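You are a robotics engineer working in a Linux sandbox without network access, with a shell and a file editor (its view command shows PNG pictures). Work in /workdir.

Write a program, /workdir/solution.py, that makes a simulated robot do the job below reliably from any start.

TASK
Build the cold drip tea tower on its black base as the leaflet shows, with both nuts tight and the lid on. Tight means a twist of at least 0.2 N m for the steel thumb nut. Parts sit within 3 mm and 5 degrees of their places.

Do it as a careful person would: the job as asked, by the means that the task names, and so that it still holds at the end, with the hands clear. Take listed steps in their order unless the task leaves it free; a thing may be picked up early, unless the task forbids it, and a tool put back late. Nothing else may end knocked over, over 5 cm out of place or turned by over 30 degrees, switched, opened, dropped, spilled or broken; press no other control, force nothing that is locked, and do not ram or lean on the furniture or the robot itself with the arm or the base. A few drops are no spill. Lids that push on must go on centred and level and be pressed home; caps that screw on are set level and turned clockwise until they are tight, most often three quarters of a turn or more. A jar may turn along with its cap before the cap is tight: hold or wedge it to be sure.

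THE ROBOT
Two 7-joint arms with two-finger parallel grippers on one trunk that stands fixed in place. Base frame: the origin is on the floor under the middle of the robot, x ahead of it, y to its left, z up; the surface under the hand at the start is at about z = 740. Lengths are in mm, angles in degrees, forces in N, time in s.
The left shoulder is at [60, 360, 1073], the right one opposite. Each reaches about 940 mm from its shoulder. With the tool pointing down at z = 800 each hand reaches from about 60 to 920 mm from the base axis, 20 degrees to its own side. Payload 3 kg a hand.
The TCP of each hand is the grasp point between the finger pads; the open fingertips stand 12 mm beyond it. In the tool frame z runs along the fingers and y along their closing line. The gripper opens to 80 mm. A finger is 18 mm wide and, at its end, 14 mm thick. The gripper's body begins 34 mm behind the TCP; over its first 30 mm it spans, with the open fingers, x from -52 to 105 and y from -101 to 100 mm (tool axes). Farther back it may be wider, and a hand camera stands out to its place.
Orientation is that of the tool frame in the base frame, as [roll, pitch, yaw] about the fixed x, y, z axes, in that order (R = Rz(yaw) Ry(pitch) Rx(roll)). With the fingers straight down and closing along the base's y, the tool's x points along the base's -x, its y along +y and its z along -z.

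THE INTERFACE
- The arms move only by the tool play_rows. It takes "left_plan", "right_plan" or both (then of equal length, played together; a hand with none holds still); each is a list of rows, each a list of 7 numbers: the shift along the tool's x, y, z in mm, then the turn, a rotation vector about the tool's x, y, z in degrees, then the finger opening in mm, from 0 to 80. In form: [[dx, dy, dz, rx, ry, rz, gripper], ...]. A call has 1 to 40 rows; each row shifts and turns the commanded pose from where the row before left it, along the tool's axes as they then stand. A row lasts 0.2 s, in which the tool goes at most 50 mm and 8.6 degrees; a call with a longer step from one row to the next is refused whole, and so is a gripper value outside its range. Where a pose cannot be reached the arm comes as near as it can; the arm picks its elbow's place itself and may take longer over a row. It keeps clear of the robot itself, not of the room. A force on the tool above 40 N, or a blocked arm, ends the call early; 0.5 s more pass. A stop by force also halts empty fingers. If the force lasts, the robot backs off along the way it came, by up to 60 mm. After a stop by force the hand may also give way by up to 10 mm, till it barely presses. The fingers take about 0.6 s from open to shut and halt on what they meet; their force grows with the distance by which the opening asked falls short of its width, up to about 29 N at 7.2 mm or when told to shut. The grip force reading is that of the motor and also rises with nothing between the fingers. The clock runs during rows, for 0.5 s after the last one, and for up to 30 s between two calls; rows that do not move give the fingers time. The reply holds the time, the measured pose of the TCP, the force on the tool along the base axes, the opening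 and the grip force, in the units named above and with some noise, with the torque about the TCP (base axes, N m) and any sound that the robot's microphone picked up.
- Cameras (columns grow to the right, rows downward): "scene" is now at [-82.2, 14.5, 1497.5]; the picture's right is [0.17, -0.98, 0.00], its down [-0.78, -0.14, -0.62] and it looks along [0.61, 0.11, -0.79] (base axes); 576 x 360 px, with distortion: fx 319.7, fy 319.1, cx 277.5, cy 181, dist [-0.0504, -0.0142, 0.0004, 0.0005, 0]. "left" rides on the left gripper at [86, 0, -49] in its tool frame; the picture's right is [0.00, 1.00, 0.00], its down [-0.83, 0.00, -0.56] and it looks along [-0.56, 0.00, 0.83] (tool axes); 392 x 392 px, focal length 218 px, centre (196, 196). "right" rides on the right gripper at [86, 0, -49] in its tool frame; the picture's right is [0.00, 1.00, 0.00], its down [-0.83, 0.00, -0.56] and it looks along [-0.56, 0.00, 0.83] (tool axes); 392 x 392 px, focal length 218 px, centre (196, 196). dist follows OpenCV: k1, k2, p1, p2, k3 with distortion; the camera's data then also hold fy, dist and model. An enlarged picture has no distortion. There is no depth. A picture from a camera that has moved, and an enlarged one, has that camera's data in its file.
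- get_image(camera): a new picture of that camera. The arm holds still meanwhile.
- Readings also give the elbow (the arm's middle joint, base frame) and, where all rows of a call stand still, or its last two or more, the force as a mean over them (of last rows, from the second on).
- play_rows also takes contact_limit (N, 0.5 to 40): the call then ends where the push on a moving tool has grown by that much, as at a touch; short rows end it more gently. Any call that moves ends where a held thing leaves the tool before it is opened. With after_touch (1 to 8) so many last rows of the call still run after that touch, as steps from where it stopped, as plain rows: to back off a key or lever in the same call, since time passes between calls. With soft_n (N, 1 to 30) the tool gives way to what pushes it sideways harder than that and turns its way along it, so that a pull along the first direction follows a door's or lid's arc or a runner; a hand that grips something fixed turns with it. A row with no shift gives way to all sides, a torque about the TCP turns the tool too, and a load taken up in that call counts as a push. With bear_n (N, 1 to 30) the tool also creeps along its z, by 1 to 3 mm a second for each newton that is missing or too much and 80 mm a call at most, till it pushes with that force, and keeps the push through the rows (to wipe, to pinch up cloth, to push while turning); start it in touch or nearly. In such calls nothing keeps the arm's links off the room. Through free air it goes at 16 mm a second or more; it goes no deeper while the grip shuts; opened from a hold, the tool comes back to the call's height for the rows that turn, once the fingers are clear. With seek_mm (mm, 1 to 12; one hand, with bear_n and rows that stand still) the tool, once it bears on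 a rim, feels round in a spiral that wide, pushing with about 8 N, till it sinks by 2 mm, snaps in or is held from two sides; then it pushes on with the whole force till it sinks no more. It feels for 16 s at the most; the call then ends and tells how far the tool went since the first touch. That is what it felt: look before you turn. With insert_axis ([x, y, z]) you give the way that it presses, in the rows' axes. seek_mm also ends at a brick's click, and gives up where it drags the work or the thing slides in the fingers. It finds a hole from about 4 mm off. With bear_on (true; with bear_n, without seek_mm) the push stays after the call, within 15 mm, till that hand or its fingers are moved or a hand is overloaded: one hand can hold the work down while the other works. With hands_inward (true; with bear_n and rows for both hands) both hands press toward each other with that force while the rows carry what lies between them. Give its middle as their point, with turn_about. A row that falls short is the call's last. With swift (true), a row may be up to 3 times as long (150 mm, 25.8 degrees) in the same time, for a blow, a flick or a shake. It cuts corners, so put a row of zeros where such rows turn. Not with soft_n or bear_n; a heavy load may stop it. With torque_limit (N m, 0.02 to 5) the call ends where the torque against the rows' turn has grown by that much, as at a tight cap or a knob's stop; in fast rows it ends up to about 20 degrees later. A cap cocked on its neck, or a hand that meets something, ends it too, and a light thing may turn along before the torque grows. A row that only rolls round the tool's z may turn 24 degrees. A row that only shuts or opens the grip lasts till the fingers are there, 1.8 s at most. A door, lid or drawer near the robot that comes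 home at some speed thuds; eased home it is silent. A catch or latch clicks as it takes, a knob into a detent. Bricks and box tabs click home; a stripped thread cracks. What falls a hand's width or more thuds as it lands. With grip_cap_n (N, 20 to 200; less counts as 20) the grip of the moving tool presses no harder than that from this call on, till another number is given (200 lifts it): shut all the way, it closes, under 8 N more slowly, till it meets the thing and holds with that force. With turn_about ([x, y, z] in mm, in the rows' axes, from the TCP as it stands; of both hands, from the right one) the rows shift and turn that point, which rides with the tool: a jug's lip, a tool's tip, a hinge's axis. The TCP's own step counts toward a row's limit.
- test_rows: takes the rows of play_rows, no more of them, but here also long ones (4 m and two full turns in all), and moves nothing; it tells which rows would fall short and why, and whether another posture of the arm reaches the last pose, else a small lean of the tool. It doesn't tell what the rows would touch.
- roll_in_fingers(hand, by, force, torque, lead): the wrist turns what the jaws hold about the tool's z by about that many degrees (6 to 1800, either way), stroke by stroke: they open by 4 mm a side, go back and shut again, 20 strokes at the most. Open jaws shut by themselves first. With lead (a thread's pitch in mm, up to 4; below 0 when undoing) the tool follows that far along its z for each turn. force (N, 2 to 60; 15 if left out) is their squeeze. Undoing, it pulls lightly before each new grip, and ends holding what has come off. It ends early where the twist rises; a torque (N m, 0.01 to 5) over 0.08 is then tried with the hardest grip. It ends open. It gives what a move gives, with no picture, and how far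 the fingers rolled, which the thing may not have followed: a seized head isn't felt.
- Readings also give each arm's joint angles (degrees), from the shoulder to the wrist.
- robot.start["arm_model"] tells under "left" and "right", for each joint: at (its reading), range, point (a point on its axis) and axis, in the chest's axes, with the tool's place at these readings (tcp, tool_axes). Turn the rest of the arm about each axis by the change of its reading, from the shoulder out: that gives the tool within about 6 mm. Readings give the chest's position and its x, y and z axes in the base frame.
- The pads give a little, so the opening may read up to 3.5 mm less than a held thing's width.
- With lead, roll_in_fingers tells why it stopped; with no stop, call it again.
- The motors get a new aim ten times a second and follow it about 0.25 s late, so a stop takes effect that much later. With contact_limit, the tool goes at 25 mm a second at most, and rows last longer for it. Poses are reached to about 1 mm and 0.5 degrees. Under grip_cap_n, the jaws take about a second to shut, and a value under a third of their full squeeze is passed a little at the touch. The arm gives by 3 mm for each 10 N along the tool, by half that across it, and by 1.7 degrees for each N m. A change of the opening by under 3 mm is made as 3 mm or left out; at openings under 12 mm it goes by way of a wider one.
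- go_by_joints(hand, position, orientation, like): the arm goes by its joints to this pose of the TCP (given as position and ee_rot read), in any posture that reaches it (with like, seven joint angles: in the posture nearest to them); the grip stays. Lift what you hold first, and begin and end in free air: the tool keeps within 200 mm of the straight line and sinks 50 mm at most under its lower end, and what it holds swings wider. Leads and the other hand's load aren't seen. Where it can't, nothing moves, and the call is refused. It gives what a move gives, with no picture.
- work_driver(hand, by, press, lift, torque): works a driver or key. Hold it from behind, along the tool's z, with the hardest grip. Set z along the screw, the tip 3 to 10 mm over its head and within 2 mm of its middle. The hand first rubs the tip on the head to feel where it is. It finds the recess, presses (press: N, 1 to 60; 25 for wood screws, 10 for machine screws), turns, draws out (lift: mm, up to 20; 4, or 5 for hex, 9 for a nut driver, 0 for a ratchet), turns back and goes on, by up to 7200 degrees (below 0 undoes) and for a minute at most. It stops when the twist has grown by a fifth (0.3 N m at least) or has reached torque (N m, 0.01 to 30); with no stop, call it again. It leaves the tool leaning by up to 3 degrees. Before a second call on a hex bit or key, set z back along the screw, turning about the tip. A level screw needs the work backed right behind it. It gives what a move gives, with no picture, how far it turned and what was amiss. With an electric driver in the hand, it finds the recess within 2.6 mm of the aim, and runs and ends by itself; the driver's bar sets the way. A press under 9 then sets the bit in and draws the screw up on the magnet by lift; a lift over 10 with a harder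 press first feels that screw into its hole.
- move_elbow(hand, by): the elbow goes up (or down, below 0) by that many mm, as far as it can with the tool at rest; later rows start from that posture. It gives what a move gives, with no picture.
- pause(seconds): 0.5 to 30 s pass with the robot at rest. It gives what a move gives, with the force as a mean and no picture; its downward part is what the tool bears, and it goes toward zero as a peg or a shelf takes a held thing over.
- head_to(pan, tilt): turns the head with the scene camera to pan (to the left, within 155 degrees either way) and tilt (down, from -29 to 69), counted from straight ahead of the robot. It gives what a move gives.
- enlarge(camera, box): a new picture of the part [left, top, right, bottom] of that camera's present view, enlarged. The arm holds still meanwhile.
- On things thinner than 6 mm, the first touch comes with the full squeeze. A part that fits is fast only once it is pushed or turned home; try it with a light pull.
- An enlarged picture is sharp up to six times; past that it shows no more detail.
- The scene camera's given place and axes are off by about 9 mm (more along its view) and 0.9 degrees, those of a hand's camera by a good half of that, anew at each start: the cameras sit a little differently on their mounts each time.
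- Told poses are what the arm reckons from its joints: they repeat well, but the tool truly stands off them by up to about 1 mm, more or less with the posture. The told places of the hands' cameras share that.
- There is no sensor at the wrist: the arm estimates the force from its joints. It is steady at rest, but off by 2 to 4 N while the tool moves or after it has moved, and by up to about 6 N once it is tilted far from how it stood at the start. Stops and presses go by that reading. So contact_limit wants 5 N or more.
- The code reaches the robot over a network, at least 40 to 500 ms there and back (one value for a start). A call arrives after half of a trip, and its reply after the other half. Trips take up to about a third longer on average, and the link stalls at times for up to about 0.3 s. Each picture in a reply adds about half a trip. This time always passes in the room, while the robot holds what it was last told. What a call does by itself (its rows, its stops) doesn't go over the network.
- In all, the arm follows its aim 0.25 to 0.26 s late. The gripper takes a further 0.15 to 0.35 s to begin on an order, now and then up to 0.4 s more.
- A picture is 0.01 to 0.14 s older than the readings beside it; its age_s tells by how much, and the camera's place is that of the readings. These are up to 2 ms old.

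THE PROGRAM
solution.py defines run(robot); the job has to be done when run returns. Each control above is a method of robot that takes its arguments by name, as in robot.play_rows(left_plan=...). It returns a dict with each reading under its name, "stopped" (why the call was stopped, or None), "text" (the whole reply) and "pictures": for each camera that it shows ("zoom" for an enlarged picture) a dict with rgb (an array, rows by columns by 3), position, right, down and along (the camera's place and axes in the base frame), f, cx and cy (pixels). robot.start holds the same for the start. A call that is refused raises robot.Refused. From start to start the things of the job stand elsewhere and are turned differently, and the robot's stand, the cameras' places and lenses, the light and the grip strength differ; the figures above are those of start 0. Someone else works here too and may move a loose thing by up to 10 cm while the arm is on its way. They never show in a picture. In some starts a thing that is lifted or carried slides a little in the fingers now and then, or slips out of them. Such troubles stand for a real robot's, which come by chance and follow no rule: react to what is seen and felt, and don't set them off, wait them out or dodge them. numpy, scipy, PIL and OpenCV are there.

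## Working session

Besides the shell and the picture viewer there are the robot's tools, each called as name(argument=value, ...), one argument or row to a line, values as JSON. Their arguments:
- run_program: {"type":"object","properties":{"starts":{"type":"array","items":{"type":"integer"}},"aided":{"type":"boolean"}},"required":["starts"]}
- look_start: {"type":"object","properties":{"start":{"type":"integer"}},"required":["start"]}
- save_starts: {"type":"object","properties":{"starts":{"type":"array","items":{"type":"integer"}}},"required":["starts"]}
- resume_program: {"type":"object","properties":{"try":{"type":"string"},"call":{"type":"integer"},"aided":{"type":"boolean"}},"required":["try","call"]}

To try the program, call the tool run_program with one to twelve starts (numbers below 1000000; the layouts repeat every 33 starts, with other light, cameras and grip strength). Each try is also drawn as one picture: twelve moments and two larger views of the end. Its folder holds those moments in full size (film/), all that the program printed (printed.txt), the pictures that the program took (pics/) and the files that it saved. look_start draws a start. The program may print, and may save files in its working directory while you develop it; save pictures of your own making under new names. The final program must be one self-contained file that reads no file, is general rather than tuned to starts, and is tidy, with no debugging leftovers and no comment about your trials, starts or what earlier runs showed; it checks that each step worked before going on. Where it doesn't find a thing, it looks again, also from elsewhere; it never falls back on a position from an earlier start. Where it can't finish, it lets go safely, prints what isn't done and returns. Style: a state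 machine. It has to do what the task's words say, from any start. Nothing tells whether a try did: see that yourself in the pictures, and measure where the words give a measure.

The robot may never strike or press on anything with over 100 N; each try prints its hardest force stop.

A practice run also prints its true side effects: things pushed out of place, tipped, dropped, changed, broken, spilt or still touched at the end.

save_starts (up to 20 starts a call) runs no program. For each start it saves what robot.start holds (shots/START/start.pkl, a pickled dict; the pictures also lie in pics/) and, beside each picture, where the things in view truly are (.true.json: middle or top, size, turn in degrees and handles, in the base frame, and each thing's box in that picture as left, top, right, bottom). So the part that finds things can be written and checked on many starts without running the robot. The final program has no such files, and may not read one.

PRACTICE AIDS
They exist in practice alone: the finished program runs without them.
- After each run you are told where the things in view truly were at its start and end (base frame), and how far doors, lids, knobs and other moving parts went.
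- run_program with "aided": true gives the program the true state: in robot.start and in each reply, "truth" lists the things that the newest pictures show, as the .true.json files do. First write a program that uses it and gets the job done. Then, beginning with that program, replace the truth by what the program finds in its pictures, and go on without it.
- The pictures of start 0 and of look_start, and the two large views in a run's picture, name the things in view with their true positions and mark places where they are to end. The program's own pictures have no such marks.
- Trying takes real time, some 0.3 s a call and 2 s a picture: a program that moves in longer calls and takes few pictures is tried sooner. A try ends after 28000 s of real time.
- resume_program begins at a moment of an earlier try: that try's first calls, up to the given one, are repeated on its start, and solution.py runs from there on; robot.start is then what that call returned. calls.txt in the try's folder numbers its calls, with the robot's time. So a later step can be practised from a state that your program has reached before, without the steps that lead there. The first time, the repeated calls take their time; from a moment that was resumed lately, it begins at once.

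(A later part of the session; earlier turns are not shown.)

```bash
cd /workdir && cat src/a_geometry.py src/b_shapes.py
```

```text
"""Builds the cold drip tea tower in the order of its leaflet.

The job is a state machine (class Builder).  Parts are found by colour, measured by fitting
their outlines to the hand cameras' pictures, and moved along paths that are checked against a
model of both the arm and the things on the table.  Lengths are in mm, angles in degrees.
"""
import enum
import functools
import itertools
from collections import Counter, namedtuple

import cv2
import numpy as np
from scipy.spatial.transform import Rotation

TABLE = 740.0
UP = np.array([0.0, 0.0, 1.0])


class Trouble(Exception):
    """A step did not work as it should."""


# ---------------------------------------------------------------------------------------------
# Poses: 4 x 4 matrices
# ---------------------------------------------------------------------------------------------

def rotation(vector):
    return Rotation.from_rotvec(vector, degrees=True).as_matrix()


def rotation_vector(matrix):
    return Rotation.from_matrix(matrix).as_rotvec(degrees=True)


def pose_of(position, axes):
    pose = np.zeros(np.shape(position)[:-1] + (4, 4))
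    pose[..., :3, :3], pose[..., :3, 3], pose[..., 3, 3] = axes, position, 1
    return pose


def frame(position=(0, 0, 0), yaw=0.0, pitch=0.0, roll=0.0):
    return pose_of(position, Rotation.from_euler("xyz", [roll, pitch, yaw], degrees=True).as_matrix())


def inverse(pose):
    return pose_of(-pose[:3, :3].T @ pose[:3, 3], pose[:3, :3].T)


def apply(pose, points):
    return np.asarray(points) @ pose[:3, :3].T + pose[:3, 3]


def shifted(pose, offset):
    return pose_of(pose[..., :3, 3] + offset, pose[..., :3, :3])


def motion(six):
    """The pose made of a shift (the first three numbers) and a rotation vector."""
    return pose_of(six[:3], rotation(six[3:]))


def length(vectors):
    return np.linalg.norm(vectors, axis=-1)


def unit(vectors):
    return vectors / np.maximum(length(vectors), 1e-9)[..., None]


def bearing(vector):
    return float(np.degrees(np.arctan2(vector[1], vector[0])))


def wrapped(angle, period=360.0):
    return (angle + period / 2) % period - period / 2


def lean(pose):
    """The angle between a pose's z axis and the vertical."""
    return float(np.degrees(np.arccos(np.clip(pose[2, 2], -1, 1))))


def apart(first, second):
    """The distance and the angle between two poses."""
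    between = inverse(first) @ second
    return float(length(between[:3, 3])), float(length(rotation_vector(between[:3, :3])))


def posture(pose):
    """0 for a thing that stands, 1 for one that lies, 2 for one that is upside down."""
    return int(lean(pose) > 10) + int(lean(pose) > 170)


def turned_by(pose, yaw):
    """The pose turned about the vertical through its origin."""
    return pose_of(pose[:3, 3], rotation(yaw * UP) @ pose[:3, :3])


def span(reach, step):
    count = int(reach / step)
    return np.arange(-count, count + 1) * step


def grid(*axes):
    return np.stack(np.meshgrid(*axes, indexing="ij"), -1).reshape(-1, len(axes)).astype(float)


POINTING_DOWN = frame(pitch=180)


def tool_pose(position, yaw, tilt=0.0):
    """Fingers down, with the camera looking towards yaw; tilt leans the fingers that way."""
    return frame(position, yaw, -tilt) @ POINTING_DOWN


def way_out(tools):
    """The steepest direction in which each finger stays in its own plane."""
    return unit(UP - tools[..., 2:3, 1] * tools[..., :3, 1])


def backed(tools, way):
    return shifted(tools, np.asarray(way)[..., None] * way_out(tools))


# ---------------------------------------------------------------------------------------------
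# Shapes: what the things look like and how much room they take
# ---------------------------------------------------------------------------------------------

def circle(x, radius, z, spacing):
    """Points and tangents of a level circle around (x, 0, z)."""
    count = max(12, int(2 * np.pi * radius / spacing))
    angle = (np.arange(count) + 0.5) * 2 * np.pi / count
    radial = np.stack([np.cos(angle), np.sin(angle), 0 * angle], 1)
    return radial * radius + [x, 0, z], np.cross(UP, radial)


def segment(start, end, spacing):
    start, end = np.array(start, float), np.array(end, float)
    count = max(2, int(length(end - start) / spacing))
    share = (np.arange(count)[:, None] + 0.5) / count
    return start + share * (end - start), np.tile(unit(end - start), (count, 1))


def disc(outer, z, inner=0.0, x=0.0):
    points = grid(span(outer, 1.5), span(outer, 1.5), [z])
    radius = length(points[:, :2])
    return points[(radius >= inner) & (radius <= outer)] + [x, 0, 0]


def oblong(half_x, half_y, z, rim=None, hole=0.0):
    points = grid(span(half_x, 2.0), span(half_y, 2.0), [z])
    keep = length(points[:, :2]) >= hole
    if rim:
        keep &= (abs(points[:, 0]) > half_x - rim) | (abs(points[:, 1]) > half_y - rim)
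    return points[keep]


class Shape:
    """Upright cylinders and boxes, the edges that they show, and patches of colour."""

    def __init__(self, symmetry=None, spacing=2.0, colour=None, leans=(0,), steady=0):
        self.symmetry = symmetry    # the turn about z that leaves it alike; None if it is round
        self.spacing = spacing      # of the points along its edges
        self.colour = colour        # what gives it away however it lies
        self.leans = leans          # those in which it can rest on the table
        self.steady = steady        # tipped by this much, it falls back safely
        self.edges, self.walls, self.cylinders, self.boxes, self.patches = [], [], [], [], []

    def rim(self, radius, z, x=0.0):
        self.edges.append(circle(x, radius, z, self.spacing))
        return self

    def polygon(self, corners):
        for start, end in zip(corners, np.roll(corners, 1, axis=0)):
            self.edges.append(segment(start, end, self.spacing))
        return self

    def turned(self, profile, x=0.0, rounded=0.0):
        """Adds a body of revolution, as (radius, z) from the foot up; a rounded foot shows higher."""
        for radius, z in profile:
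            self.rim(radius, max(z, rounded), x)
        for (r0, z0), (r1, z1) in zip(profile, profile[1:]):
            if z1 > z0:
                self.walls.append((x, r0, z0, r1, z1))
                steps = int(abs(r1 - r0) / 2.5) + 1
                radii, levels = np.linspace(r0, r1, steps + 1), np.linspace(z0, z1, steps + 1)
                self.cylinders += [(x, min(radii[i:i + 2]), levels[i], levels[i + 1]) for i in range(steps)]
        return self

    def cylinder(self, radius, low, high):
        self.cylinders.append((0.0, radius, low, high))
        return self

    def prism(self, radius, sides, low, high):
        angle = (np.arange(sides) + 0.5) * 2 * np.pi / sides
        for z in (low, high):
            self.polygon(np.stack([radius * np.cos(angle), radius * np.sin(angle), 0 * angle + z], 1))
        flats = radius * np.cos(np.pi / sides)
        self.walls.append((0.0, (radius + flats) / 2, low, (radius + flats) / 2, high))
        return self.cylinder(flats, low, high)

    def box(self, low, high, edges=False):
        self.boxes.append((np.minimum(low, high).astype(float), np.maximum(low, high).astype(float)))
        if edges:
            for z in (low[2], high[2]):
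                self.polygon([(low[0], low[1], z), (high[0], low[1], z), (high[0], high[1], z),
                              (low[0], high[1], z)])
        return self

    def patch(self, colour, points, weight):
        """Says that these points have a colour or, with a weight below 0, that they lack it."""
        self.patches.append((colour, points, weight))
        return self

    def resting(self, angle):
        """Its pose when it leans by the angle, with its middle over the origin and its underside at 0."""
        pose = frame(pitch=angle)
        underside = min((z * pose[2, 2] - radius * abs(pose[2, 0]) for _, radius, *ends in self.cylinders
                         for z in ends), default=0.0)
        return shifted(pose, [-pose[0, 2] * self.middle[2], 0, -underside])

    def aligned(self, pose, other):
        """The pose that looks like the given one and whose y axis is nearest to another's."""
        angle = bearing(pose[:3, :3].T @ other[:3, 1]) - 90
        return pose @ frame(yaw=angle - wrapped(angle, self.symmetry) if self.symmetry else angle)

    def hides(self, eye, points, margin=-0.1):
        """Which of the points lie behind the shape as seen from the eye."""
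        ray = eye - points
        ray[abs(ray) < 1e-6] = 1e-6
        hidden = np.zeros(len(points), bool)
        for low, high in self.boxes:
            a, b = (low - margin - points) / ray, (high + margin - points) / ray
            hidden |= np.maximum(np.minimum(a, b).max(1), 0) < np.minimum(np.maximum(a, b).min(1), 1)
        for x, radius, low, high in self.cylinders:
            a, b = (low - margin - points[:, 2]) / ray[:, 2], (high + margin - points[:, 2]) / ray[:, 2]
            first, last = np.maximum(np.minimum(a, b), 0), np.minimum(np.maximum(a, b), 1)
            offset = points[:, :2] - [x, 0]
            nearest = np.clip(-(offset * ray[:, :2]).sum(1) / (ray[:, :2] ** 2).sum(1), first, last)
            hidden |= (first < last) & (length(offset + nearest[:, None] * ray[:, :2]) < radius + margin)
        return hidden

    def outline(self, eye):
        """Points and tangents of the edges and flanks that the eye sees."""
        curves = list(self.edges)
        for x, r0, z0, r1, z1 in self.walls:
            offset = eye[:2] - [x, 0]
            cosine = (r0 + (r1 - r0) * (eye[2] - z0) / (z1 - z0)) / max(length(offset), 1e-6)
            if abs(cosine) < 1 and z1 - z0 > 3:
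                for angle in np.radians(bearing(offset)) + np.array([1, -1]) * np.arccos(cosine):
                    c, s = np.cos(angle), np.sin(angle)
                    curves.append(segment((x + r0 * c, r0 * s, z0), (x + r1 * c, r1 * s, z1), self.spacing))
        points, tangents = (np.vstack(part) for part in zip(*curves))
        seen = ~self.hides(eye, points)
        return points[seen], tangents[seen]

    def distance(self, points):
        """How far the points are from the shape; below 0 inside it."""
        best = np.full(points.shape[:-1], np.inf)
        for low, high in self.boxes:
            gap = np.maximum(low - points, points - high)
            best = np.minimum(best, length(np.maximum(gap, 0)) + np.minimum(gap.max(-1), 0))
        for x, radius, low, high in self.cylinders:
            side = np.hypot(points[..., 0] - x, points[..., 1]) - radius
            end = np.maximum(low - points[..., 2], points[..., 2] - high)
            best = np.minimum(best, np.hypot(np.maximum(side, 0), np.maximum(end, 0))
                              + np.minimum(np.maximum(side, end), 0))
        return best

    def hulls(self):
        """The corner points of each solid."""
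        return ([grid(*zip(low, high)) for low, high in self.boxes]
                + [np.vstack([circle(x, radius, z, 12.0)[0] for z in (low, high)])
                   for x, radius, low, high in self.cylinders])

    def corners(self):
        return np.vstack(self.hulls)

    def middle(self):
        return UP * self.corners[:, 2].max() / 2

    def radius(self):
        return length(self.corners - self.middle).max()

    def spins(self):
        """Turns about its own axis that leave it alike."""
        return np.array([frame(yaw=yaw) for yaw in range(0, 360, self.symmetry or 6)])

    def cloud(self):
        """Small spheres (x, y, z, radius) that stand for the shape as an obstacle."""
        spheres = []
        for low, high in self.boxes:
            axes = [np.linspace(a, b, int((b - a) / 22) + 2) for a, b in zip(low, high)]
            spheres.append(grid(axes[0], axes[1], [high[2]], [0]))
        for x, radius, low, high in self.cylinders:
            if radius < 10:
                spheres.append(grid([x], [0], np.arange(high - radius / 2, low - radius, -radius), [radius]))
            else:
                for z in np.arange(high, low, -20):
                    rim = circle(x, radius, z, 10.0)[0]
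                    spheres.append(np.column_stack([rim, np.zeros(len(rim))]))
        return np.vstack(spheres)


POST_X = 64.0
PLATE_TOP, RING_TOP, LOWER_SHOULDER, UPPER_SHOULDER, POST_TOP = 24.0, 31.5, 104.0, 196.0, 224.0
SHELF_THICKNESS = 14.0
SPIGOT, GREEN_FLOOR, GREEN_HEIGHT, BLUE_HEIGHT = 22.0, 27.0, 76.3, 92.4
LID_PLUG = 8.0


def base_shape(plate_edges):
    shape = Shape(180, 2.5).box((-90, -60, 0), (90, 60, PLATE_TOP), plate_edges)
    shape.rim(34, RING_TOP).rim(29, RING_TOP)
    for x in (-POST_X, POST_X):
        shape.turned([(9, PLATE_TOP), (9, LOWER_SHOULDER), (7, LOWER_SHOULDER), (7, UPPER_SHOULDER),
                      (4, UPPER_SHOULDER), (4, POST_TOP - 1.5), (3, POST_TOP)], x)
    around = oblong(112, 82, 12, rim=10)
    return (shape.patch("black", oblong(84, 54, PLATE_TOP, hole=38), 0.6)
            .patch("brass", disc(33, RING_TOP, 30), 0.4).patch("black", around, -0.5))


def shelf_shape(colour, middle_hole, post_hole):
    top = SHELF_THICKNESS
    shape = Shape(180, 2.5, colour).box((-82, -29, 0), (82, 29, top), edges=True).rim(middle_hole, top)
    shape.rim(post_hole, top, -POST_X).rim(post_hole, top, POST_X)
    return (shape.patch(colour, oblong(79, 26, top, hole=middle_hole + 3), 1.0)
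            .patch(colour, disc(middle_hole - 6, top), -0.25)
            .patch(colour, oblong(98, 45, top, rim=8), -0.7))


def glass_shape(colour, radius, spigot_radius, shoulder, height):
    on_spigot = np.degrees(np.arctan2(SPIGOT, radius - spigot_radius))
    shape = Shape(colour=colour, leans=(0, on_spigot, 90, 180), steady=6)
    shape.turned([(spigot_radius, 0), (spigot_radius, shoulder), (radius, shoulder), (radius, height)],
                 rounded=0.8)
    return (shape.rim(radius - 3, height).patch(colour, disc(radius - 2, shoulder + 6), 0.5)
            .patch(colour, disc(radius - 2, height - 6), 0.5).patch("table", disc(8, SPIGOT / 2), -0.5)
            .patch(colour, disc(radius + 26, 50, radius + 16), -0.4))


def flask_shape():
    shape = Shape(colour="amber", leans=(0, 90, 180), steady=12)
    shape.turned([(27.9, 0), (27.9, 46), (18, 60.4), (18, 66)], rounded=1.0).rim(15, 66)
    return (shape.patch("amber", disc(26, 2), 0.4).patch("amber", disc(26, 44), 0.4)
            .patch("amber", disc(17, 66), 0.2).patch("amber", disc(54, 30, 44), -0.5))


def sieve_shape():
    shape = Shape(spacing=1.5, colour="edge", leans=(0, 106), steady=20)
    shape.turned([(20.6, 0), (21.8, 1.5), (21.8, 5.2), (3, 5.2), (3, 39.8), (7, 39.8), (7, 55.6), (5, 57.6)])
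    return (shape.patch("steel", disc(21, 5.2), 0.8).patch("steel", disc(5, 58), 0.2)
            .patch("table", disc(36, 5.2, 27), 0.5))


def nut_shape():
    shape = Shape(30, 1.0, "edge", leans=(0, 47, 90, 180), steady=16)
    shape.turned([(8, 0), (8, 5)]).prism(13, 12, 5, 16).rim(4.3, 0).rim(4.3, 16)
    return (shape.patch("steel", disc(12, 16, 6), 0.7).patch("hole", disc(3, 16), 0.4)
            .patch("table", disc(28, 10, 20), 0.4))


def lid_shape():
    shape = Shape(spacing=1.5, colour="walnut", leans=(0, 137), steady=56)
    shape.turned([(25, 0), (25, LID_PLUG), (29.4, LID_PLUG), (29.4, 12)])
    shape.turned([(9, 14.4), (9, 29.5), (7, 32.5)]).cylinder(15, 12, 13.5)
    return (shape.patch("walnut", disc(27, 12), 1.0).patch("walnut", disc(46, 12, 36), -1.0)
            .patch("table", disc(46, 12, 36), 0.3))


def leaflet_shape():
    """A board that leans back from its front edge, and the stand behind it."""
    def front(z):
        return -96 + z * 150 / 265

    def across(z, xs):
        return grid(xs, front(z) + span(6, 3.0), [z])

    shape = Shape(360, 12.0).polygon([(-210, -96, 0), (210, -96, 0), (210, 54, 265), (-210, 54, 265)])
    shape.box((-214, -100, -1), (214, 96, -0.5))
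    for z in np.arange(1, 13) * 265 / 12:
        shape.box((-210, front(z), z - 22), (210, front(z) + (60 if z < 200 else 3), z))
    for z in (20, 95, 170, 245):
        shape.patch("paper", across(z, span(204, 3.0)), 0.25).patch("table", across(z, span(204, 3.0)), -0.25)
        shape.patch("paper", across(z, np.r_[-240:-222:3, 222:240:3]), -0.1)
    return (shape.patch("table", across(0, span(204, 3.0)) - [0, 20, 0], 0.3)
            .patch("paper", across(295, span(204, 3.0)), -0.3))


ROUGH_BASE = base_shape(plate_edges=True)
SHAPES = {
    "base": base_shape(plate_edges=False),
    "leaflet": leaflet_shape(),
    "flask": flask_shape(),
    "dark shelf": shelf_shape("walnut", 19, 8),
    "green glass": glass_shape("green", 25.95, 17.9, 22.9, GREEN_HEIGHT),
    "sieve": sieve_shape(),
    "pale shelf": shelf_shape("pale", 16, 4.75),
    "first nut": nut_shape(),
    "second nut": nut_shape(),
    "blue glass": glass_shape("blue", 28.9, 15, 23.5, BLUE_HEIGHT),
    "lid": lid_shape(),
}

HOUSING = Shape().box((-20, -103, -112), (20, 103, -34))
PALM = (Shape().box((-20, -103, -112), (20, 103, -34)).cylinder(32, -112, -90).cylinder(45, -170, -112)
        .box((-52, -17, -110), (-28, 17, -46))      # the box opposite the camera
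        .box((73, -14, -88), (110, 14, -50))        # the camera
        .box((25, -6, -100), (80, 6, -74))          # its bracket
        .box((-28, -92, -160), (28, 92, -112)))     # the handle on the wrist, on either side


@functools.lru_cache(maxsize=None)
def finger_shape(opening):
    shape = Shape()
    for side in (-1, 1):
        for half_x, inner, outer, back, front in ((9, 0, 14.5, -6, 12), (10, 6, 21, -15, -6),
                                                  (10.5, 11, 27, -34, -15)):
            shape.box((-half_x, side * (opening / 2 + inner), back),
                      (half_x, side * (opening / 2 + outer), front))
    return shape


Body = namedtuple("Body", "shape pose")


def outline_of(body, eye, others):
    """Points and tangents of the body's edges that the others do not hide from the eye."""
    points, tangents = body.shape.outline(apply(inverse(body.pose), eye))
    points, tangents = apply(body.pose, points), tangents @ body.pose[:3, :3].T
    for other in others:
        back = inverse(other.pose)
        seen = ~other.shape.hides(apply(back, eye), apply(back, points), 0.0)
        points, tangents = points[seen], tangents[seen]
    return points, tangents


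class Tower(Shape):
    """The base and the parts in it, to be measured as one."""

    def __init__(self, bodies):
        super().__init__(180)
        self.bodies = [Body(shape, inverse(bodies[0].pose) @ pose) for shape, pose in bodies]
        self.patches = SHAPES["base"].patches

    def outline(self, eye):
        curves = [outline_of(body, eye, [other for other in self.bodies if other is not body])
                  for body in self.bodies]
        return tuple(np.vstack(part) for part in zip(*curves))


def corners_of(*bodies):
    return np.vstack([apply(body.pose, body.shape.corners) for body in bodies])


def overlap(body, others):
    """How deep the body's edges reach into the others."""
    points = apply(body.pose, np.vstack([points for points, _ in body.shape.edges]))
    gaps = [other.shape.distance(apply(inverse(other.pose), points)).min() for other in others]
    return -min(gaps, default=0)


def lowest(poses, corners):
    """For each pose, the height of the lowest of the corners that ride on it."""
    return (poses[..., 2, :3] @ corners.T).min(-1) + poses[..., 2, 3]


def cloud_of(bodies):
    clouds = [np.column_stack([apply(body.pose, body.shape.cloud[:, :3]), body.shape.cloud[:, 3]])
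              for body in bodies]
    return np.vstack(clouds + [np.zeros((0, 4))])
```

```bash
cd /workdir && cat src/d_arm.py; cat build.py; cat dev/hooks.py
```

```text
# ---------------------------------------------------------------------------------------------
# The arms
# ---------------------------------------------------------------------------------------------

CAMERA_MOUNT = frame((86.0, 0.0, -49.2), yaw=90.0, roll=-34.17)
CAMERA_FOCAL, CAMERA_SIZE = 218.3, 392
ELBOW_STRAIGHT = 27.0
TOUCH = 6.0                 # the force, in N, that counts as a touch
ROOM = 22.0                 # the gap that a travelling arm keeps where it can
SELF_MARGIN = 30.0
# Spheres that cover the forearm: how far back from the wrist, how far aside, and the radius.
FOREARM = ((0, -8, 50), (0, 25, 50), (0, 60, 51), (0, 92, 50), (45, 92, 48), (90, 85, 46), (135, 70, 48),
           (175, 40, 58), (215, 15, 62), (255, 0, 62), (300, 0, 62), (345, 0, 62))

Leg = namedtuple("Leg", "stops gap")


class Chain:
    """An arm's joints: which poses it reaches, and where its links then are."""

    def __init__(self, start, side):
        model = start["arm_model"][side]
        chest = pose_of(start["chest position"], np.transpose(start["chest axes"]))
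        self.points = apply(chest, model["point"])
        self.axes = unit(np.array(model["axis"]) @ chest[:3, :3].T)
        self.tool = chest @ pose_of(model["tcp"], np.transpose(model["tool_axes"]))
        self.at, self.limits = np.array(model["at"]), np.array(model["range"], float)
        self.limits[3, 0] = ELBOW_STRAIGHT + 3
        self.shoulder, self.sense = self.points[0], np.sign(self.axes[0, 2])
        self.middle_twist = -self.sense * self.limits[6].mean()

    def forward(self, joints):
        """The tool's poses, and each joint's point and axis."""
        turn, shift = np.tile(np.eye(3), (len(joints), 1, 1)), np.zeros((len(joints), 3))
        points, axes = [], []
        for point, axis, angle in zip(self.points, self.axes, (joints - self.at).T):
            points.append(turn @ point + shift)
            axes.append(turn @ axis)
            turn = turn @ rotation(angle[:, None] * axis)
            shift = points[-1] - turn @ point
        return pose_of(shift, turn) @ self.tool, np.stack(points, 1), np.stack(axes, 1)

    def coordinates(self, poses):
        """Tool poses as bearing, radius and height from the shoulder, wrist twist and two leans."""
        offset = poses[:, :3, 3] - self.shoulder
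        azimuth = np.degrees(np.arctan2(offset[:, 1], offset[:, 0]))
        turn = poses[:, :3, :3] @ POINTING_DOWN[:3, :3].T
        leans = unit(np.cross(turn[:, 2], UP)) * np.degrees(np.arccos(np.clip(turn[:, 2, 2:], -1, 1)))
        level = turn @ rotation(-leans)
        yaw = np.degrees(np.arctan2(level[:, 1, 0], level[:, 0, 0]))
        twist = self.middle_twist + wrapped(yaw - azimuth - self.middle_twist)
        return np.column_stack([azimuth, length(offset[:, :2]), poses[:, 2, 3], twist, leans[:, :2]])

    def poses(self, coordinates):
        azimuth, radius, z, twist, lean_x, lean_y = np.transpose(coordinates)
        x = self.shoulder[0] + radius * np.cos(np.radians(azimuth))
        y = self.shoulder[1] + radius * np.sin(np.radians(azimuth))
        turn = rotation((azimuth + twist)[:, None] * UP) @ rotation(np.column_stack([lean_x, lean_y, 0 * z]))
        return pose_of(np.column_stack([x, y, z]), turn @ POINTING_DOWN[:3, :3])

    def between(self, first, last, pace):
        """Tool poses, one for each row, that lead from one pose to another and come to rest."""
        start, end = self.coordinates(np.array([first, last]))
        change = end - start
        way = length(np.array([np.radians(change[0]) * max(start[1], end[1]), change[1], change[2]]))
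        turn = abs(change[0] + change[3]) + length(change[4:])
        count = int(1.5 * max(way / pace, turn / 8)) + 1
        time = np.minimum(np.arange(1, count + 2)[:, None] / count, 1)
        return self.poses(start + time ** 2 * (3 - 2 * time) * change)

    def solve(self, poses):
        """Joint angles with the elbow up, and how far they are from their limits (below 0: beyond)."""
        coordinates, free = self.coordinates(poses), [0, 1, 3, 4, 5, 6]
        joints = np.tile([0.0, 10.0, 0.0, 110.0, 0.0, 60.0, 0.0], (len(poses), 1))
        joints[:, 0], joints[:, 6] = self.sense * coordinates[:, 0], -self.sense * coordinates[:, 3]
        for _ in range(16):
            tools, points, axes = self.forward(joints)
            turn = rotation_vector(poses[:, :3, :3] @ tools[:, :3, :3].transpose(0, 2, 1))
            error = np.hstack([poses[:, :3, 3] - tools[:, :3, 3], 200 * np.radians(turn)])
            change = np.concatenate([np.cross(axes, tools[:, None, :3, 3] - points), 200 * axes], 2)[:, free]
            normal = change @ change.transpose(0, 2, 1) + 20 * np.eye(6)
            step = np.degrees(np.linalg.solve(normal, change @ error[..., None])[..., 0])
            joints[:, free] += step / np.maximum(1, abs(step).max(1, keepdims=True) / 25)
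            joints[:, 3] = np.maximum(joints[:, 3], ELBOW_STRAIGHT + 2)
        ease = np.minimum(joints - self.limits[:, 0], self.limits[:, 1] - joints).min(1)
        return joints, np.where(length(error) < 1, ease, -length(error))

    def spheres(self, joints):
        """The tool's poses, and spheres (x, y, z, radius) that cover the arm from elbow to wrist."""
        tools, points, axes = self.forward(joints)
        elbow, wrist, inwards = points[:, 3], points[:, 4], self.sense * axes[:, 5]
        forearm = unit(axes[:, 4] * np.sign(((elbow - wrist) * axes[:, 4]).sum(1, keepdims=True)))
        balls = [(wrist + back * forearm + aside * inwards, radius) for back, aside, radius in FOREARM]
        balls += [(elbow, 85)] + [(tools[:, :3, 3] - back * tools[:, :3, 2], 48) for back in (180, 210, 245)]
        balls.append(((balls[0][0] + balls[-2][0]) / 2, 48))
        balls = [np.column_stack([centre, np.full(len(centre), radius)]) for centre, radius in balls]
        return tools, np.stack(balls, 1)

    def cloud(self, joints):
        """The arm and its hand in one posture, with the margin by which the other arm keeps off."""
        tools, balls = self.spheres(joints[None])
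        column = [[*self.shoulder - drop * UP, 125] for drop in range(-70, 350, 70)]
        return np.vstack([balls[0], cloud_of([Body(PALM, tools[0])]), column]) + [0, 0, 0, SELF_MARGIN]

    def gaps(self, joints, cloud, opening, load=None):
        """For each posture, the least gap to the cloud and, but for the fingers, to the table."""
        gaps = []
        for pose, balls in zip(*self.spheres(joints)):
            local = apply(inverse(pose), cloud[:, :3])
            near = length(local - [0, 0, -50]) < 220 + cloud[:, 3]
            local, radii = local[near], cloud[near, 3]
            high = cloud[cloud[:, 2] + cloud[:, 3] > balls[:, 2].min() - 120]
            found = [lowest(pose, PALM.corners) - TABLE, PALM.distance(local) - radii,
                     finger_shape(round(opening)).distance(local) - radii,
                     length(high[:, None, :3] - balls[:, :3]) - high[:, 3:] - balls[:, 3]]
            if load:
                found += [load.shape.distance(apply(inverse(load.pose), local)) - radii,
                          lowest(pose, corners_of(load)) - TABLE]
            gaps.append(min(values.min(initial=60) for values in found))
        return np.array(gaps)


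class Arm:
    """One arm with its gripper and its camera."""

    def __init__(self, robot, side):
        self.robot, self.side = robot, side
        self.chain, self.camera = Chain(robot.start, side), Camera()
        self.outwards = np.sign(self.chain.shoulder[1])
        self.home = tool_pose((340, 525 * self.outwards, 1220), 0)
        self.stowed = self.chain.cloud(self.chain.solve(self.home[None])[0][0])
        self.opening = 80.0         # the commanded opening
        self.load = None            # the held body, in the tool's frame
        self.read(robot.start)
        self.aim = self.pose        # the commanded pose, from which rows are counted

    def read(self, reply):
        self.reply, self.stopped = reply, reply.get("stopped")
        self.pose = frame(reply[self.side + "_position"], *reply[self.side + "_ee_rot"][::-1])
        self.width = reply[self.side + "_gripper_width"]
        self.joints = np.array(reply[self.side + "_joint angles"])

    def check_load(self):
        if self.load and (self.width < self.opening + 3 or "left the tool" in (self.stopped or "")):
            self.load = None
            raise Trouble("the part has left the fingers")

    @property
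    def held(self):
        """The held body where it now is."""
        return Body(self.load.shape, self.pose @ self.load.pose)

    def corners(self):
        """Of the hand and its load, in the tool's frame."""
        loads = [corners_of(self.load)] if self.load else []
        return np.vstack([PALM.corners, finger_shape(round(self.width)).corners, *loads])

    # ----- short moves, by rows

    def play(self, poses, **options):
        """Plays a row for each pose, and tells whether all of them ran."""
        for first in range(0, len(poses), 40):
            rows, aim = [], self.aim
            for pose in poses[first:first + 40]:
                step, aim = inverse(aim) @ pose, pose
                rows.append(np.r_[step[:3, 3], rotation_vector(step[:3, :3]), self.opening].tolist())
            self.read(self.robot.play_rows(**{self.side + "_plan": rows}, **options))
            distance, angle = apart(aim, self.pose)
            self.aim = self.pose if self.stopped or distance > 3 or angle > 1 else aim
            self.check_load()
            if self.stopped or distance > 15 or angle > 5:
                return False
        return True

    def refresh(self):
        """Takes new readings; they tell whether the load is still there."""
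        self.play([self.aim])

    def glide(self, goal, pace, **options):
        return self.play(self.chain.between(self.aim, goal, pace), **options)

    def go(self, goal, pace=40.0):
        if not self.glide(goal, pace):
            raise Trouble(f"the {self.side} arm was stopped ({self.stopped or 'out of reach'})")

    def rise(self, way, pace=25.0):
        self.go(shifted(self.aim, way * UP), pace)

    def steer(self, goal, point=(0, 0, 0), tolerance=0.4, tries=4):
        """Corrects the pose in small steps till a point that rides on the tool is where it belongs."""
        for attempt in range(tries):
            error = apply(goal, point) - apply(self.pose, point)
            turn = rotation_vector(goal[:3, :3] @ self.pose[:3, :3].T)
            if length(error * [1, 1, 0.3]) < tolerance and length(turn) < 1.1 * tolerance:
                break
            gain = 0.9 if attempt == 0 and length(error) > 1.5 else 0.6
            axes = rotation(gain * turn * (length(turn) > 0.5 * tolerance)) @ self.aim[:3, :3]
            nearer = pose_of(apply(self.aim, point) + gain * error - axes @ point, axes)
            if not self.glide(nearer, 4.0, contact_limit=TOUCH):
                break

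    def lower(self, stretches, limit=TOUCH, up=UP):
        """Goes down by stretches of (way, way in a row), and tells whether it touched something."""
        steps = [way / np.ceil(way / pace) for way, pace in stretches if way > 0
                 for _ in range(int(np.ceil(way / pace)))]
        return not self.play([shifted(self.aim, -way * up) for way in np.cumsum(steps)], contact_limit=limit)

    def feel_in(self):
        """Feels around under a light push till the load sinks on."""
        self.play([self.aim] * 2, bear_n=TOUCH, seek_mm=2.0)
        self.aim = self.pose

    # ----- long moves, by the joints

    def leg(self, start, end, cloud, floor=0.0, first=None):
        """The stops between two sets of coordinates, and the least gap on the way through them."""
        change = abs(end - start)
        count = int(max(change[0] / 50, change[1:3].max() / 260, length(change[4:]) / 55)) + 2
        poses = self.chain.poses(np.linspace(start, end, count))
        joints, ease = self.chain.solve(poses)
        if first is not None:
            joints[0], ease[0] = first, 0
        if ease.min() < 0:
            return Leg([], -np.inf)
        path = np.vstack([np.linspace(a, b, int(max(abs(b - a) / [2, 2, 2, 2, 5, 5, 8])) + 2)
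                          for a, b in zip(joints, joints[1:])])
        if lowest(self.chain.forward(path)[0], self.corners()).min() < floor:
            return Leg([], -np.inf)
        gaps = self.chain.gaps(path, cloud, self.width, self.load)
        # A leg out of a tight place is as good as it can be if it gets no tighter.
        gap = ROOM if not floor and gaps.min() > gaps[0] - 1 else gaps.min()
        return Leg(list(zip(poses, joints)), min(gap, ROOM))

    def exits(self, place, height, cloud, first=None):
        """The two best legs from a place up to a height, each with the coordinates of its end."""
        twists = place[3], np.clip(place[3], self.chain.middle_twist - 145, self.chain.middle_twist + 145)
        ends = [(place[0], np.clip(place[1], 330, radius), height, twist, *share * place[4:].round(1))
                for twist, share, radius in itertools.product(twists, (1, 0), (900, 740, 620, 500))]
        legs = [(self.leg(place, end, cloud, first=first), end) for end in np.array([*dict.fromkeys(ends)])]
        return sorted((entry for entry in legs if entry[0].gap > 3), key=lambda entry: -entry[0].gap)[:2]

    def route(self, goal, cloud, floor):
        """The stops of the lowest way to the goal that is in reach and has room all along."""
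        start, end = self.chain.coordinates(np.array([self.pose, goal]))
        best = Leg([], 3.0)
        for height in max(start[2], end[2]) + np.array([0, 40, 80, 130, 190, 260, 340]):
            exits = self.exits(start, height, cloud, self.joints), self.exits(end, height, cloud)
            for (up, over_start), (down, over_end) in itertools.product(*exits):
                over = self.leg(over_start, over_end, cloud, floor)
                gap = min(up.gap, over.gap, down.gap)
                if gap > best.gap:
                    best = Leg(up.stops[1:] + over.stops[1:] + down.stops[-2::-1], gap)
                if best.gap >= ROOM:
                    return best.stops
        if not best.stops:
            raise Trouble(f"the {self.side} arm has no free way")
        return best.stops

    def travel(self, goal, cloud, floor):
        """Goes to the goal; on the level part of the way, hand and load stay over the floor."""
        for pose, joints in self.route(goal, cloud, floor):
            if max(apart(self.aim, pose)) > 1.5:
                self.swing(pose, joints)

    def swing(self, pose, joints, splits=3):
        """Goes to the pose by the joints; a way that the robot refuses is asked for in halves."""
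        angles = Rotation.from_matrix(pose[:3, :3]).as_euler("xyz", degrees=True)
        try:
            self.read(self.robot.go_by_joints(hand=self.side, position=pose[:3, 3].tolist(),
                                              orientation=angles.tolist(), like=joints.tolist()))
< truncated lines 271-292 >
...set_fingers(grip.width + 0.5)
        self.set_fingers(0 if grip.rough else grip.width - 12)
        held = self.width > 3 if grip.rough else -7 < self.width - grip.width < 3
        self.load = load if held else None
        return held

    def let_go(self, opening):
        self.load = None
        self.set_fingers(min(opening, self.width + 3.5))
        self.set_fingers(opening)

    def screw(self, torque, pitch):
        """Turns on what the fingers hold, and tells whether it has got that tight."""
        self.load = None
        self.read(self.robot.roll_in_fingers(hand=self.side, by=1800, force=15, torque=torque, lead=pitch))
        self.aim, self.opening = self.pose, self.width
        return "torque asked for" in (self.stopped or "")

    def unwind(self):
        """Rolls the hand where it is till its wrist is well inside its range."""
        twist, sense = self.joints[6], np.sign(self.chain.axes[6] @ self.chain.tool[:3, 2])
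        turn = sense * (np.clip(twist, *self.chain.limits[6] + [70, -70]) - twist)
        self.play([self.aim @ frame(yaw=yaw) for yaw in np.linspace(0, turn, int(abs(turn) / 7) + 2)[1:]])

    def frame_around(self, points, room=1.1):
        """The part of the camera's picture that holds the points; None for all of it."""
        local = apply(inverse(self.pose @ CAMERA_MOUNT @ self.camera.mount), points)
        pixels = CAMERA_SIZE / 2 + CAMERA_FOCAL * local[:, :2] / np.maximum(local[:, 2:], 1)
        pixels = np.clip(pixels, 0, CAMERA_SIZE)
        side = int(np.clip(room * np.ptp(pixels, axis=0).max() + 8, 66, CAMERA_SIZE))
        left, top = np.clip((pixels.min(0) + pixels.max(0) - side) / 2, 0, CAMERA_SIZE - side).astype(int)
        return (left, top, left + side, top + side) if side < 0.9 * CAMERA_SIZE else None

    def look(self, box=None):
        """A picture from the hand's camera, or of a part of its view."""
        if box is None:
            picture = self.robot.get_image(camera=self.side)["pictures"][self.side]
        else:
            picture = self.robot.enlarge(camera=self.side, box=[*map(int, box)])["pictures"]["zoom"]
        view, expected = View(picture, self.camera), self.pose @ CAMERA_MOUNT
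        self.camera.offsets.append(np.r_[view.told[:3, 3] - expected[:3, 3],
                                         rotation_vector(view.told[:3, :3] @ expected[:3, :3].T)])
        view.place()
        view.tool = view.nominal @ inverse(CAMERA_MOUNT)
        hand = (HOUSING, finger_shape(round(self.width)))
        view.riders = [Body(shape, inverse(CAMERA_MOUNT)) for shape in hand]
        return view

    def look_at(self, *bodies, room=1.1):
        return self.look(self.frame_around(corners_of(*bodies), room))
"""python3 build.py [final] [quiet] [stop=state:part] [resume=runs/NNN_startS/sXXXX_state.pkl] [exp=file]"""
import sys,glob,pickle,re
opt=dict((a.split('=',1)+[1])[:2] for a in sys.argv[1:])
src='\n\n'.join(open(f).read().strip('\n')+'\n' for f in sorted(glob.glob('/workdir/src/*.py')))
if 'final' not in opt:
    res=None
    if 'resume' in opt:
        d=pickle.load(open(opt['resume'],'rb')); n=int(re.search(r'start(\d+)',opt['resume']).group(1))
        s=pickle.load(open(f'/workdir/shots/{n%33}/start.pkl','rb')); s.pop('pictures'); d['start']=s; res=pickle.dumps(d)
    src+=f"\nVERBOSE={'quiet' not in opt}\nSTOP_AT={tuple(opt['stop'].replace('+',' ').split(':')) if 'stop' in opt else None}\nRESUME={res!r}\n"
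    src+=f"DROP={opt['drop'].split(',') if 'drop' in opt else []}\nDROP_TILT={opt.get('tilt',20)}\n"
    src+=open('/workdir/dev/hooks.py').read()
    if 'exp' in opt: src+=open(opt['exp']).read()
open('/workdir/solution.py','w').write(src); compile(src,'solution.py','exec'); print(len(src.split('\n')),'lines')


# ============================ development hooks (not part of the final program) ================
import pickle as _pickle, time as _time, traceback as _tb, os as _os
from PIL import Image as _Image
np.set_printoptions(precision=2, suppress=True, linewidth=220)
_NAMES={'tea tower base':'base','amber tea flask':'flask','green leaf glass':'green glass','blue water glass':'blue glass','dark lower shelf':'dark shelf','pale upper shelf':'pale shelf','leaf sieve':'sieve','wooden tower lid':'lid','steel thumb nut':'nut','tea tower leaflet':'leaflet'}
class _D: last_print=None; state=''; t=0; calls=0; pics=0; builder=None; log=[]; truth=[]; n=0; last=None
_LOG=open('log.txt','w'); _print=print
def _p(*a): _print(f'[{_D.t:6.1f} c{_D.calls}]',*a,file=_LOG,flush=True)
def print(*a):
    _p('PRINT',*a)
    if a!=_D.last_print: _print(*a)
    _D.last_print=a
class _Robot:
    def __init__(s,r): s._r=r; s.start=r.start; s.Refused=r.Refused
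    def __getattr__(s,k):
        f=getattr(s._r,k)
        def g(**kw):
            try: res=f(**kw)
            except s._r.Refused as e:
                _p('REFUSED',k,e,{a:np.round(b,1) for a,b in kw.items() if a in('position','orientation','like')}); raise
            _D.calls+=1; _D.t=res.get('t',_D.t)
            if k in('get_image','enlarge'):
                _D.pics+=1
                if 'truth' in res: _D.truth=res['truth']
                return res
            _D.last=res
            side=kw.get('hand') or ('left' if 'left_plan' in kw else 'right')
            extra=[l for l in res['text'].split('\n') if l and not l.startswith(('stopped','t:','left_','right_','chest','head','left joints','right joints','truth'))]
            if k!='head_to' and (VERBOSE or extra or res['stopped']):
                rows=kw.get(side+'_plan')
                _p('   ',k if not rows else f'rows{len(rows)}',side[0],res[side+'_position'],res[side+'_ee_rot'],'F',res[side+'_wrist_force'],'M',res[side+'_moment'],'w',res[side+'_gripper_width'],'j',[int(round(j)) for j in res[side+'_joint angles']],(res['stopped'] or '').replace('the force on the tool changed by as much as was asked','TOUCH').split('; the commanded')[0],[e for e in extra if e not in _D.log] or '')
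                _D.log=[e for e in extra if 'so far' in e]
            return res
        return g
def _pose(p): return f'{p[:3,3]} yaw {bearing(p[:3,0]):.2f} lean {lean(p):.2f}'
def _overlay(view,bodies,others,tag):
    im=cv2.resize(view.rgb,None,fx=2,fy=2,interpolation=cv2.INTER_CUBIC).copy()
    for b in bodies:
        pts,_=view.outline(b,others)
        for u,v in view.project(pts)*2: cv2.circle(im,(int(u*8-4),int(v*8-4)),6,(255,0,255),-1,cv2.LINE_AA,3)
    _D.n+=1; _Image.fromarray(im).save(f'o{_D.n:03d}_{tag.replace(" ","_")}.jpg',quality=85)
def _name(shape): return next((n for n,s in SHAPES.items() if s is shape),'base' if isinstance(shape,Tower) else '?')
def _pack(v): return dict(rgb=v.rgb,told=v.told,focal=v.focal,centre=v.centre,nominal=v.nominal,mount=v.camera.mount,tints=list(v.camera.tints),tool=getattr(v,'tool',None),width=getattr(v,'width',80))
def _dump(kind,**kw):
    for k in ('views',):
        kw[k]=[_pack(v) for v in kw[k]]
    kw['places']=dict(_D.builder.scene.places); kw['built']=list(_D.builder.scene.built); kw['truth']=_D.truth
    _pickle.dump(kw,open(f'd{_D.n:03d}_{kind}.pkl','wb'))
def _true(name,pose):
    c=[t for t in _D.truth if _NAMES.get(t['name']) and _NAMES[t['name']] in name]
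    if not c: return ''
    mid=apply(pose,[0,0,SHAPES[name].corners[:,2].max()/2])
    t=min(c,key=lambda t:length(np.array(t['centre'])-mid))
    return f"| truth-est {np.array(t['centre'])-mid} yaw {t['yaw']} tilt {t.get('tilt')}"
def _wrap(owner,name,after):
    f=getattr(owner,name) if not isinstance(owner,dict) else owner[name]
    def g(*a,**k):
        r=f(*a,**k); after(r,*a,**k); return r
    if isinstance(owner,dict): owner[name]=g
    else: setattr(owner,name,g)
_G=globals()
def _a_look(r,arm,*a,**k): r.width=arm.width
_wrap(Arm,'look',_a_look)
def _a_held(r,view,load):
    n=_name(load.shape); d=r.pose@inverse(load.pose)
    _p('  held',n,f'q {r.quality:.2f} foot {r.pose[:3,3]} moved {r.pose[:3,3]-load.pose[:3,3]} turn {rotation_vector(d[:3,:3])}',_true(n,view.tool@r.pose))
    _overlay(view,[Body(load.shape,view.tool@r.pose)],[],'held_'+n); _dump('held',views=[view],name=n,prior=load.pose,fit=tuple(r))
_wrap(_G,'measure_held',_a_held)
_accept=Scene.accept
def _acc(s,name,views,fits,held=()):
    old=s.places.get(name); shape,others=s.target(name); before=dict(s.places)
    r=_accept(s,name,views,fits,held)
    if not fits: _p('  accept',name,'no fits'); return r
    best=max(fits,key=lambda f:f.quality); pose=s.places[name] if r and name not in s.built else best.pose
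    caller=__import__('sys')._getframe(1).f_code.co_name
    if caller!='confirm' or name==(_D.builder.steps[0].part if _D.builder.steps else '') or name=='base' or not r or apart(old,pose)[0]>2:
        _p('  accept',caller,name,r,'q',np.array(sorted([f.quality for f in fits])[::-1][:4]),f'col {colour_match(views,Body(shape,best.pose),[*others,*held]):.2f}',_pose(pose),'moved',pose[:3,3]-old[:3,3] if old is not None else '',_true(name,pose))
        v=(clearest(views,Body(shape,pose),others,1) or views)[0]
        _overlay(v,[Body(shape,pose)],[*others,*held],caller+'_'+name)
        if len(views)==1: _dump('measure',views=views,name=name,prior=old,fit=tuple(best),before=before,held=[(_name(o.shape),o.pose) for o in held])
    return r
Scene.accept=_acc
_adjust=Scene.adjust
def _adj(s,name,views,held):
    old=s.places[name]; r=_adjust(s,name,views,held); new=s.places[name]
    _p('  adjust',name,r,_pose(new),'moved',new[:3,3]-old[:3,3],_true(name,new)); _overlay(views[0],[s.body(name)],s.bodies(name)+held,'adjust_'+name)
    return r
Scene.adjust=_adj
def _a_table(r,s,views):
    _D.n+=1; _dump('survey',views=views)
    if 'leaflet' in s.places: _p('  leaflet',_pose(s.places['leaflet']),_true('leaflet',s.places['leaflet']))
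_wrap(Scene,'find_table',_a_table)
def _a_cal(r,camera,sightings,base): _p('  calibrate',len(sightings),_pose(r[0]),f'miss {r[1]:.2f}',camera.mount[:3,3],rotation_vector(camera.mount[:3,:3]))
_wrap(_G,'calibrate',_a_cal)
def _a_sight(r,view,*a):
    if r[0].quality<0.75: _p('  sight_base q',round(r[0].quality,2)); _overlay(view,[Body(SHAPES['base'],r[0].pose)],[],'sight')
_wrap(_G,'sight_base',_a_sight)
def _a_choose(r,pl,step):
    pick=r[0]; j,ease=pick.arm.chain.solve(pick.pose[None]); gaps=pick.arm.chain.gaps(j,pl.cloud(pick.arm,step.part),pick.grip.opening)
    _p('  choose',step.part,pick.arm.side,'direct' if r[1] else 'RELAY',f'w {pick.grip.width:.0f} tilt {180-lean(pick.pose):.0f} gap {gaps[0]:.0f} ease {ease[0]:.0f}',pick.pose[:3,3],f'part lean {lean(pl.scene.places[step.part]):.0f}')
_wrap(Planner,'choose',_a_choose)
def _where(b):
    if not b.arm.load or b.step.support not in b.scene.places: return ''
    rel=inverse(b.scene.seat(b.step))@b.arm.held.pose
    return f"foot {b.foot_height():.1f} (entry {b.step.entry} seat {b.step.seat}) off {rel[:2,3]} lean {lean(rel):.1f} yaw {wrapped(bearing(rel[:3,0]),180):.1f}"
def _a_steer(r,arm,goal,point=(0,0,0),*a,**k): _p('  steer err',apply(goal,point)-apply(arm.pose,point),rotation_vector(goal[:3,:3]@arm.pose[:3,:3].T))
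_wrap(Arm,'steer',_a_steer)
def _a_lower(r,arm,*a,**k): _p('  lower','TOUCH' if r else 'free',_where(_D.builder) if _D.state in('align','insert','settle') else '')
_wrap(Arm,'lower',_a_lower)
def _a_feel(r,arm): _p('  FEEL_IN',_where(_D.builder),arm.stopped)
_wrap(Arm,'feel_in',_a_feel)
def _a_intower(r,s,step,views):
    if r:
        p=s.places[step.part]; _p('  in tower',step.part,'off place',p[:3,3]-s.place(step),f'lean {lean(p):.1f}')
_wrap(Scene,'find_in_tower',_a_intower)
def _a_route(r,arm,goal,cloud,floor): _p('  route',arm.side,len(r),'top',round(max(p[2,3] for p,_ in r)))
if VERBOSE: _wrap(Arm,'route',_a_route)
_rng=np.random.default_rng()
if DROP and DROP[0].startswith('rand'): DROP=list(_rng.choice(['flask','dark','green','sieve','pale','first','second','blue','lid'],int(DROP[0][4:]),replace=False,p=np.array([3,1,3,3,1,2,2,3,3])/21))
def _drop(b):
    "practice: lets the part slip, as the robot's own troubles do"
    arm=b.arm; key=b.step.part.split()[0]
    if key in DROP and arm.load:
        DROP.remove(key); tilt=_rng.uniform(-DROP_TILT,DROP_TILT)
        arm.glide(shifted(arm.aim@frame(pitch=tilt),_rng.uniform(0,60)*UP),30)
        print('INJECTED DROP',key,f'tilt {tilt:.0f}')
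        w=arm.opening; row=lambda o:[0,0,0,0,0,0,o]
        b.robot.play_rows(**{arm.side+'_plan':[row(min(80,w+30))]*3}); b.robot.play_rows(**{arm.side+'_plan':[row(w)]*3})
def _a_lift(r,b):
    if r in(State.CARRY,State.SET_DOWN): _drop(b)
_wrap(Builder,'lift',_a_lift)
def _state(name):
    f=getattr(Builder,name)
    def g(b):
        _D.state=name; _p('STATE',name,b.steps[0].part if b.steps else '',f'cpu {_time.process_time():.0f} pics {_D.pics}')
        if name in('carry','insert','tighten','choose','release','recover','survey','grasp','set_down','check'): _save(b,name)
        if (name,b.steps[0].part if b.steps else '')==STOP_AT: raise SystemExit
        return f(b)
    setattr(Builder,name,g)
def _save(b,state):
    d=dict(state=state,places=b.scene.places,built=b.scene.built,table=b.scene.table,steps=[tuple(s) for s in b.steps],direct=b.direct,tight=b.tight,count=dict(b.count),disturbed=b.scene.disturbed,arm=b.arm and b.arm.side,
      pick=b.pick and (tuple(b.pick.grip),b.pick.pose,b.pick.lift),
      arms=[dict(aim=a.aim,opening=a.opening,load=a.load and (_name(a.load.shape),a.load.pose),mount=a.camera.mount,offsets=a.camera.offsets,tints=a.camera.tints) for a in b.arms])
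    _pickle.dump(d,open(f's{_D.calls:04d}_{state}.pkl','wb'))
def _restore(b,d):
    b.scene.places,b.scene.built,b.scene.table=d['places'],d['built'],d['table']
    b.steps=[s for s in STEPS if s.part in [t[0] for t in d['steps']]]; b.direct,b.tight,b.count,b.scene.disturbed=d['direct'],d['tight'],Counter(d['count']),d['disturbed']
    for a,e in zip(b.arms,d['arms']):
        a.aim,a.opening=e['aim'],e['opening']; a.load=e['load'] and Body(SHAPES[e['load'][0]],e['load'][1])
        a.camera.mount,a.camera.offsets,a.camera.tints=e['mount'],e['offsets'],e['tints']
        if a.side==d['arm']: b.arm=a
    if d['pick']: b.pick=Pick(b.arm,Grip(*d['pick'][0]),d['pick'][1],d['pick'][2],0)
    return State(d['state'])
for _s in State:
    if _s is not State.DONE: _state(_s.value)
def run(robot):
    r=_Robot(robot)
    if RESUME:
        d=_pickle.loads(RESUME); st=dict(d['start']); st.update({k:v for k,v in robot.start.items() if k!='arm_model'})
        if 'left_position' not in robot.start: st.update(r.pause(seconds=0.5))
        r.start=st
    b=_D.builder=Builder(r)
    try:
        if RESUME:
            first=_restore(b,d); b.park=lambda: first
        if 'experiment' in _G: experiment(b)
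        else: b.run()
    except SystemExit: pass
    except Exception: _tb.print_exc(file=__import__('sys').stdout)
    _p('END',f'cpu {_time.process_time():.0f} pics {_D.pics}'); _print(f'calls {_D.calls} pics {_D.pics} t {_D.t:.0f} cpu {_time.process_time():.0f}')
```

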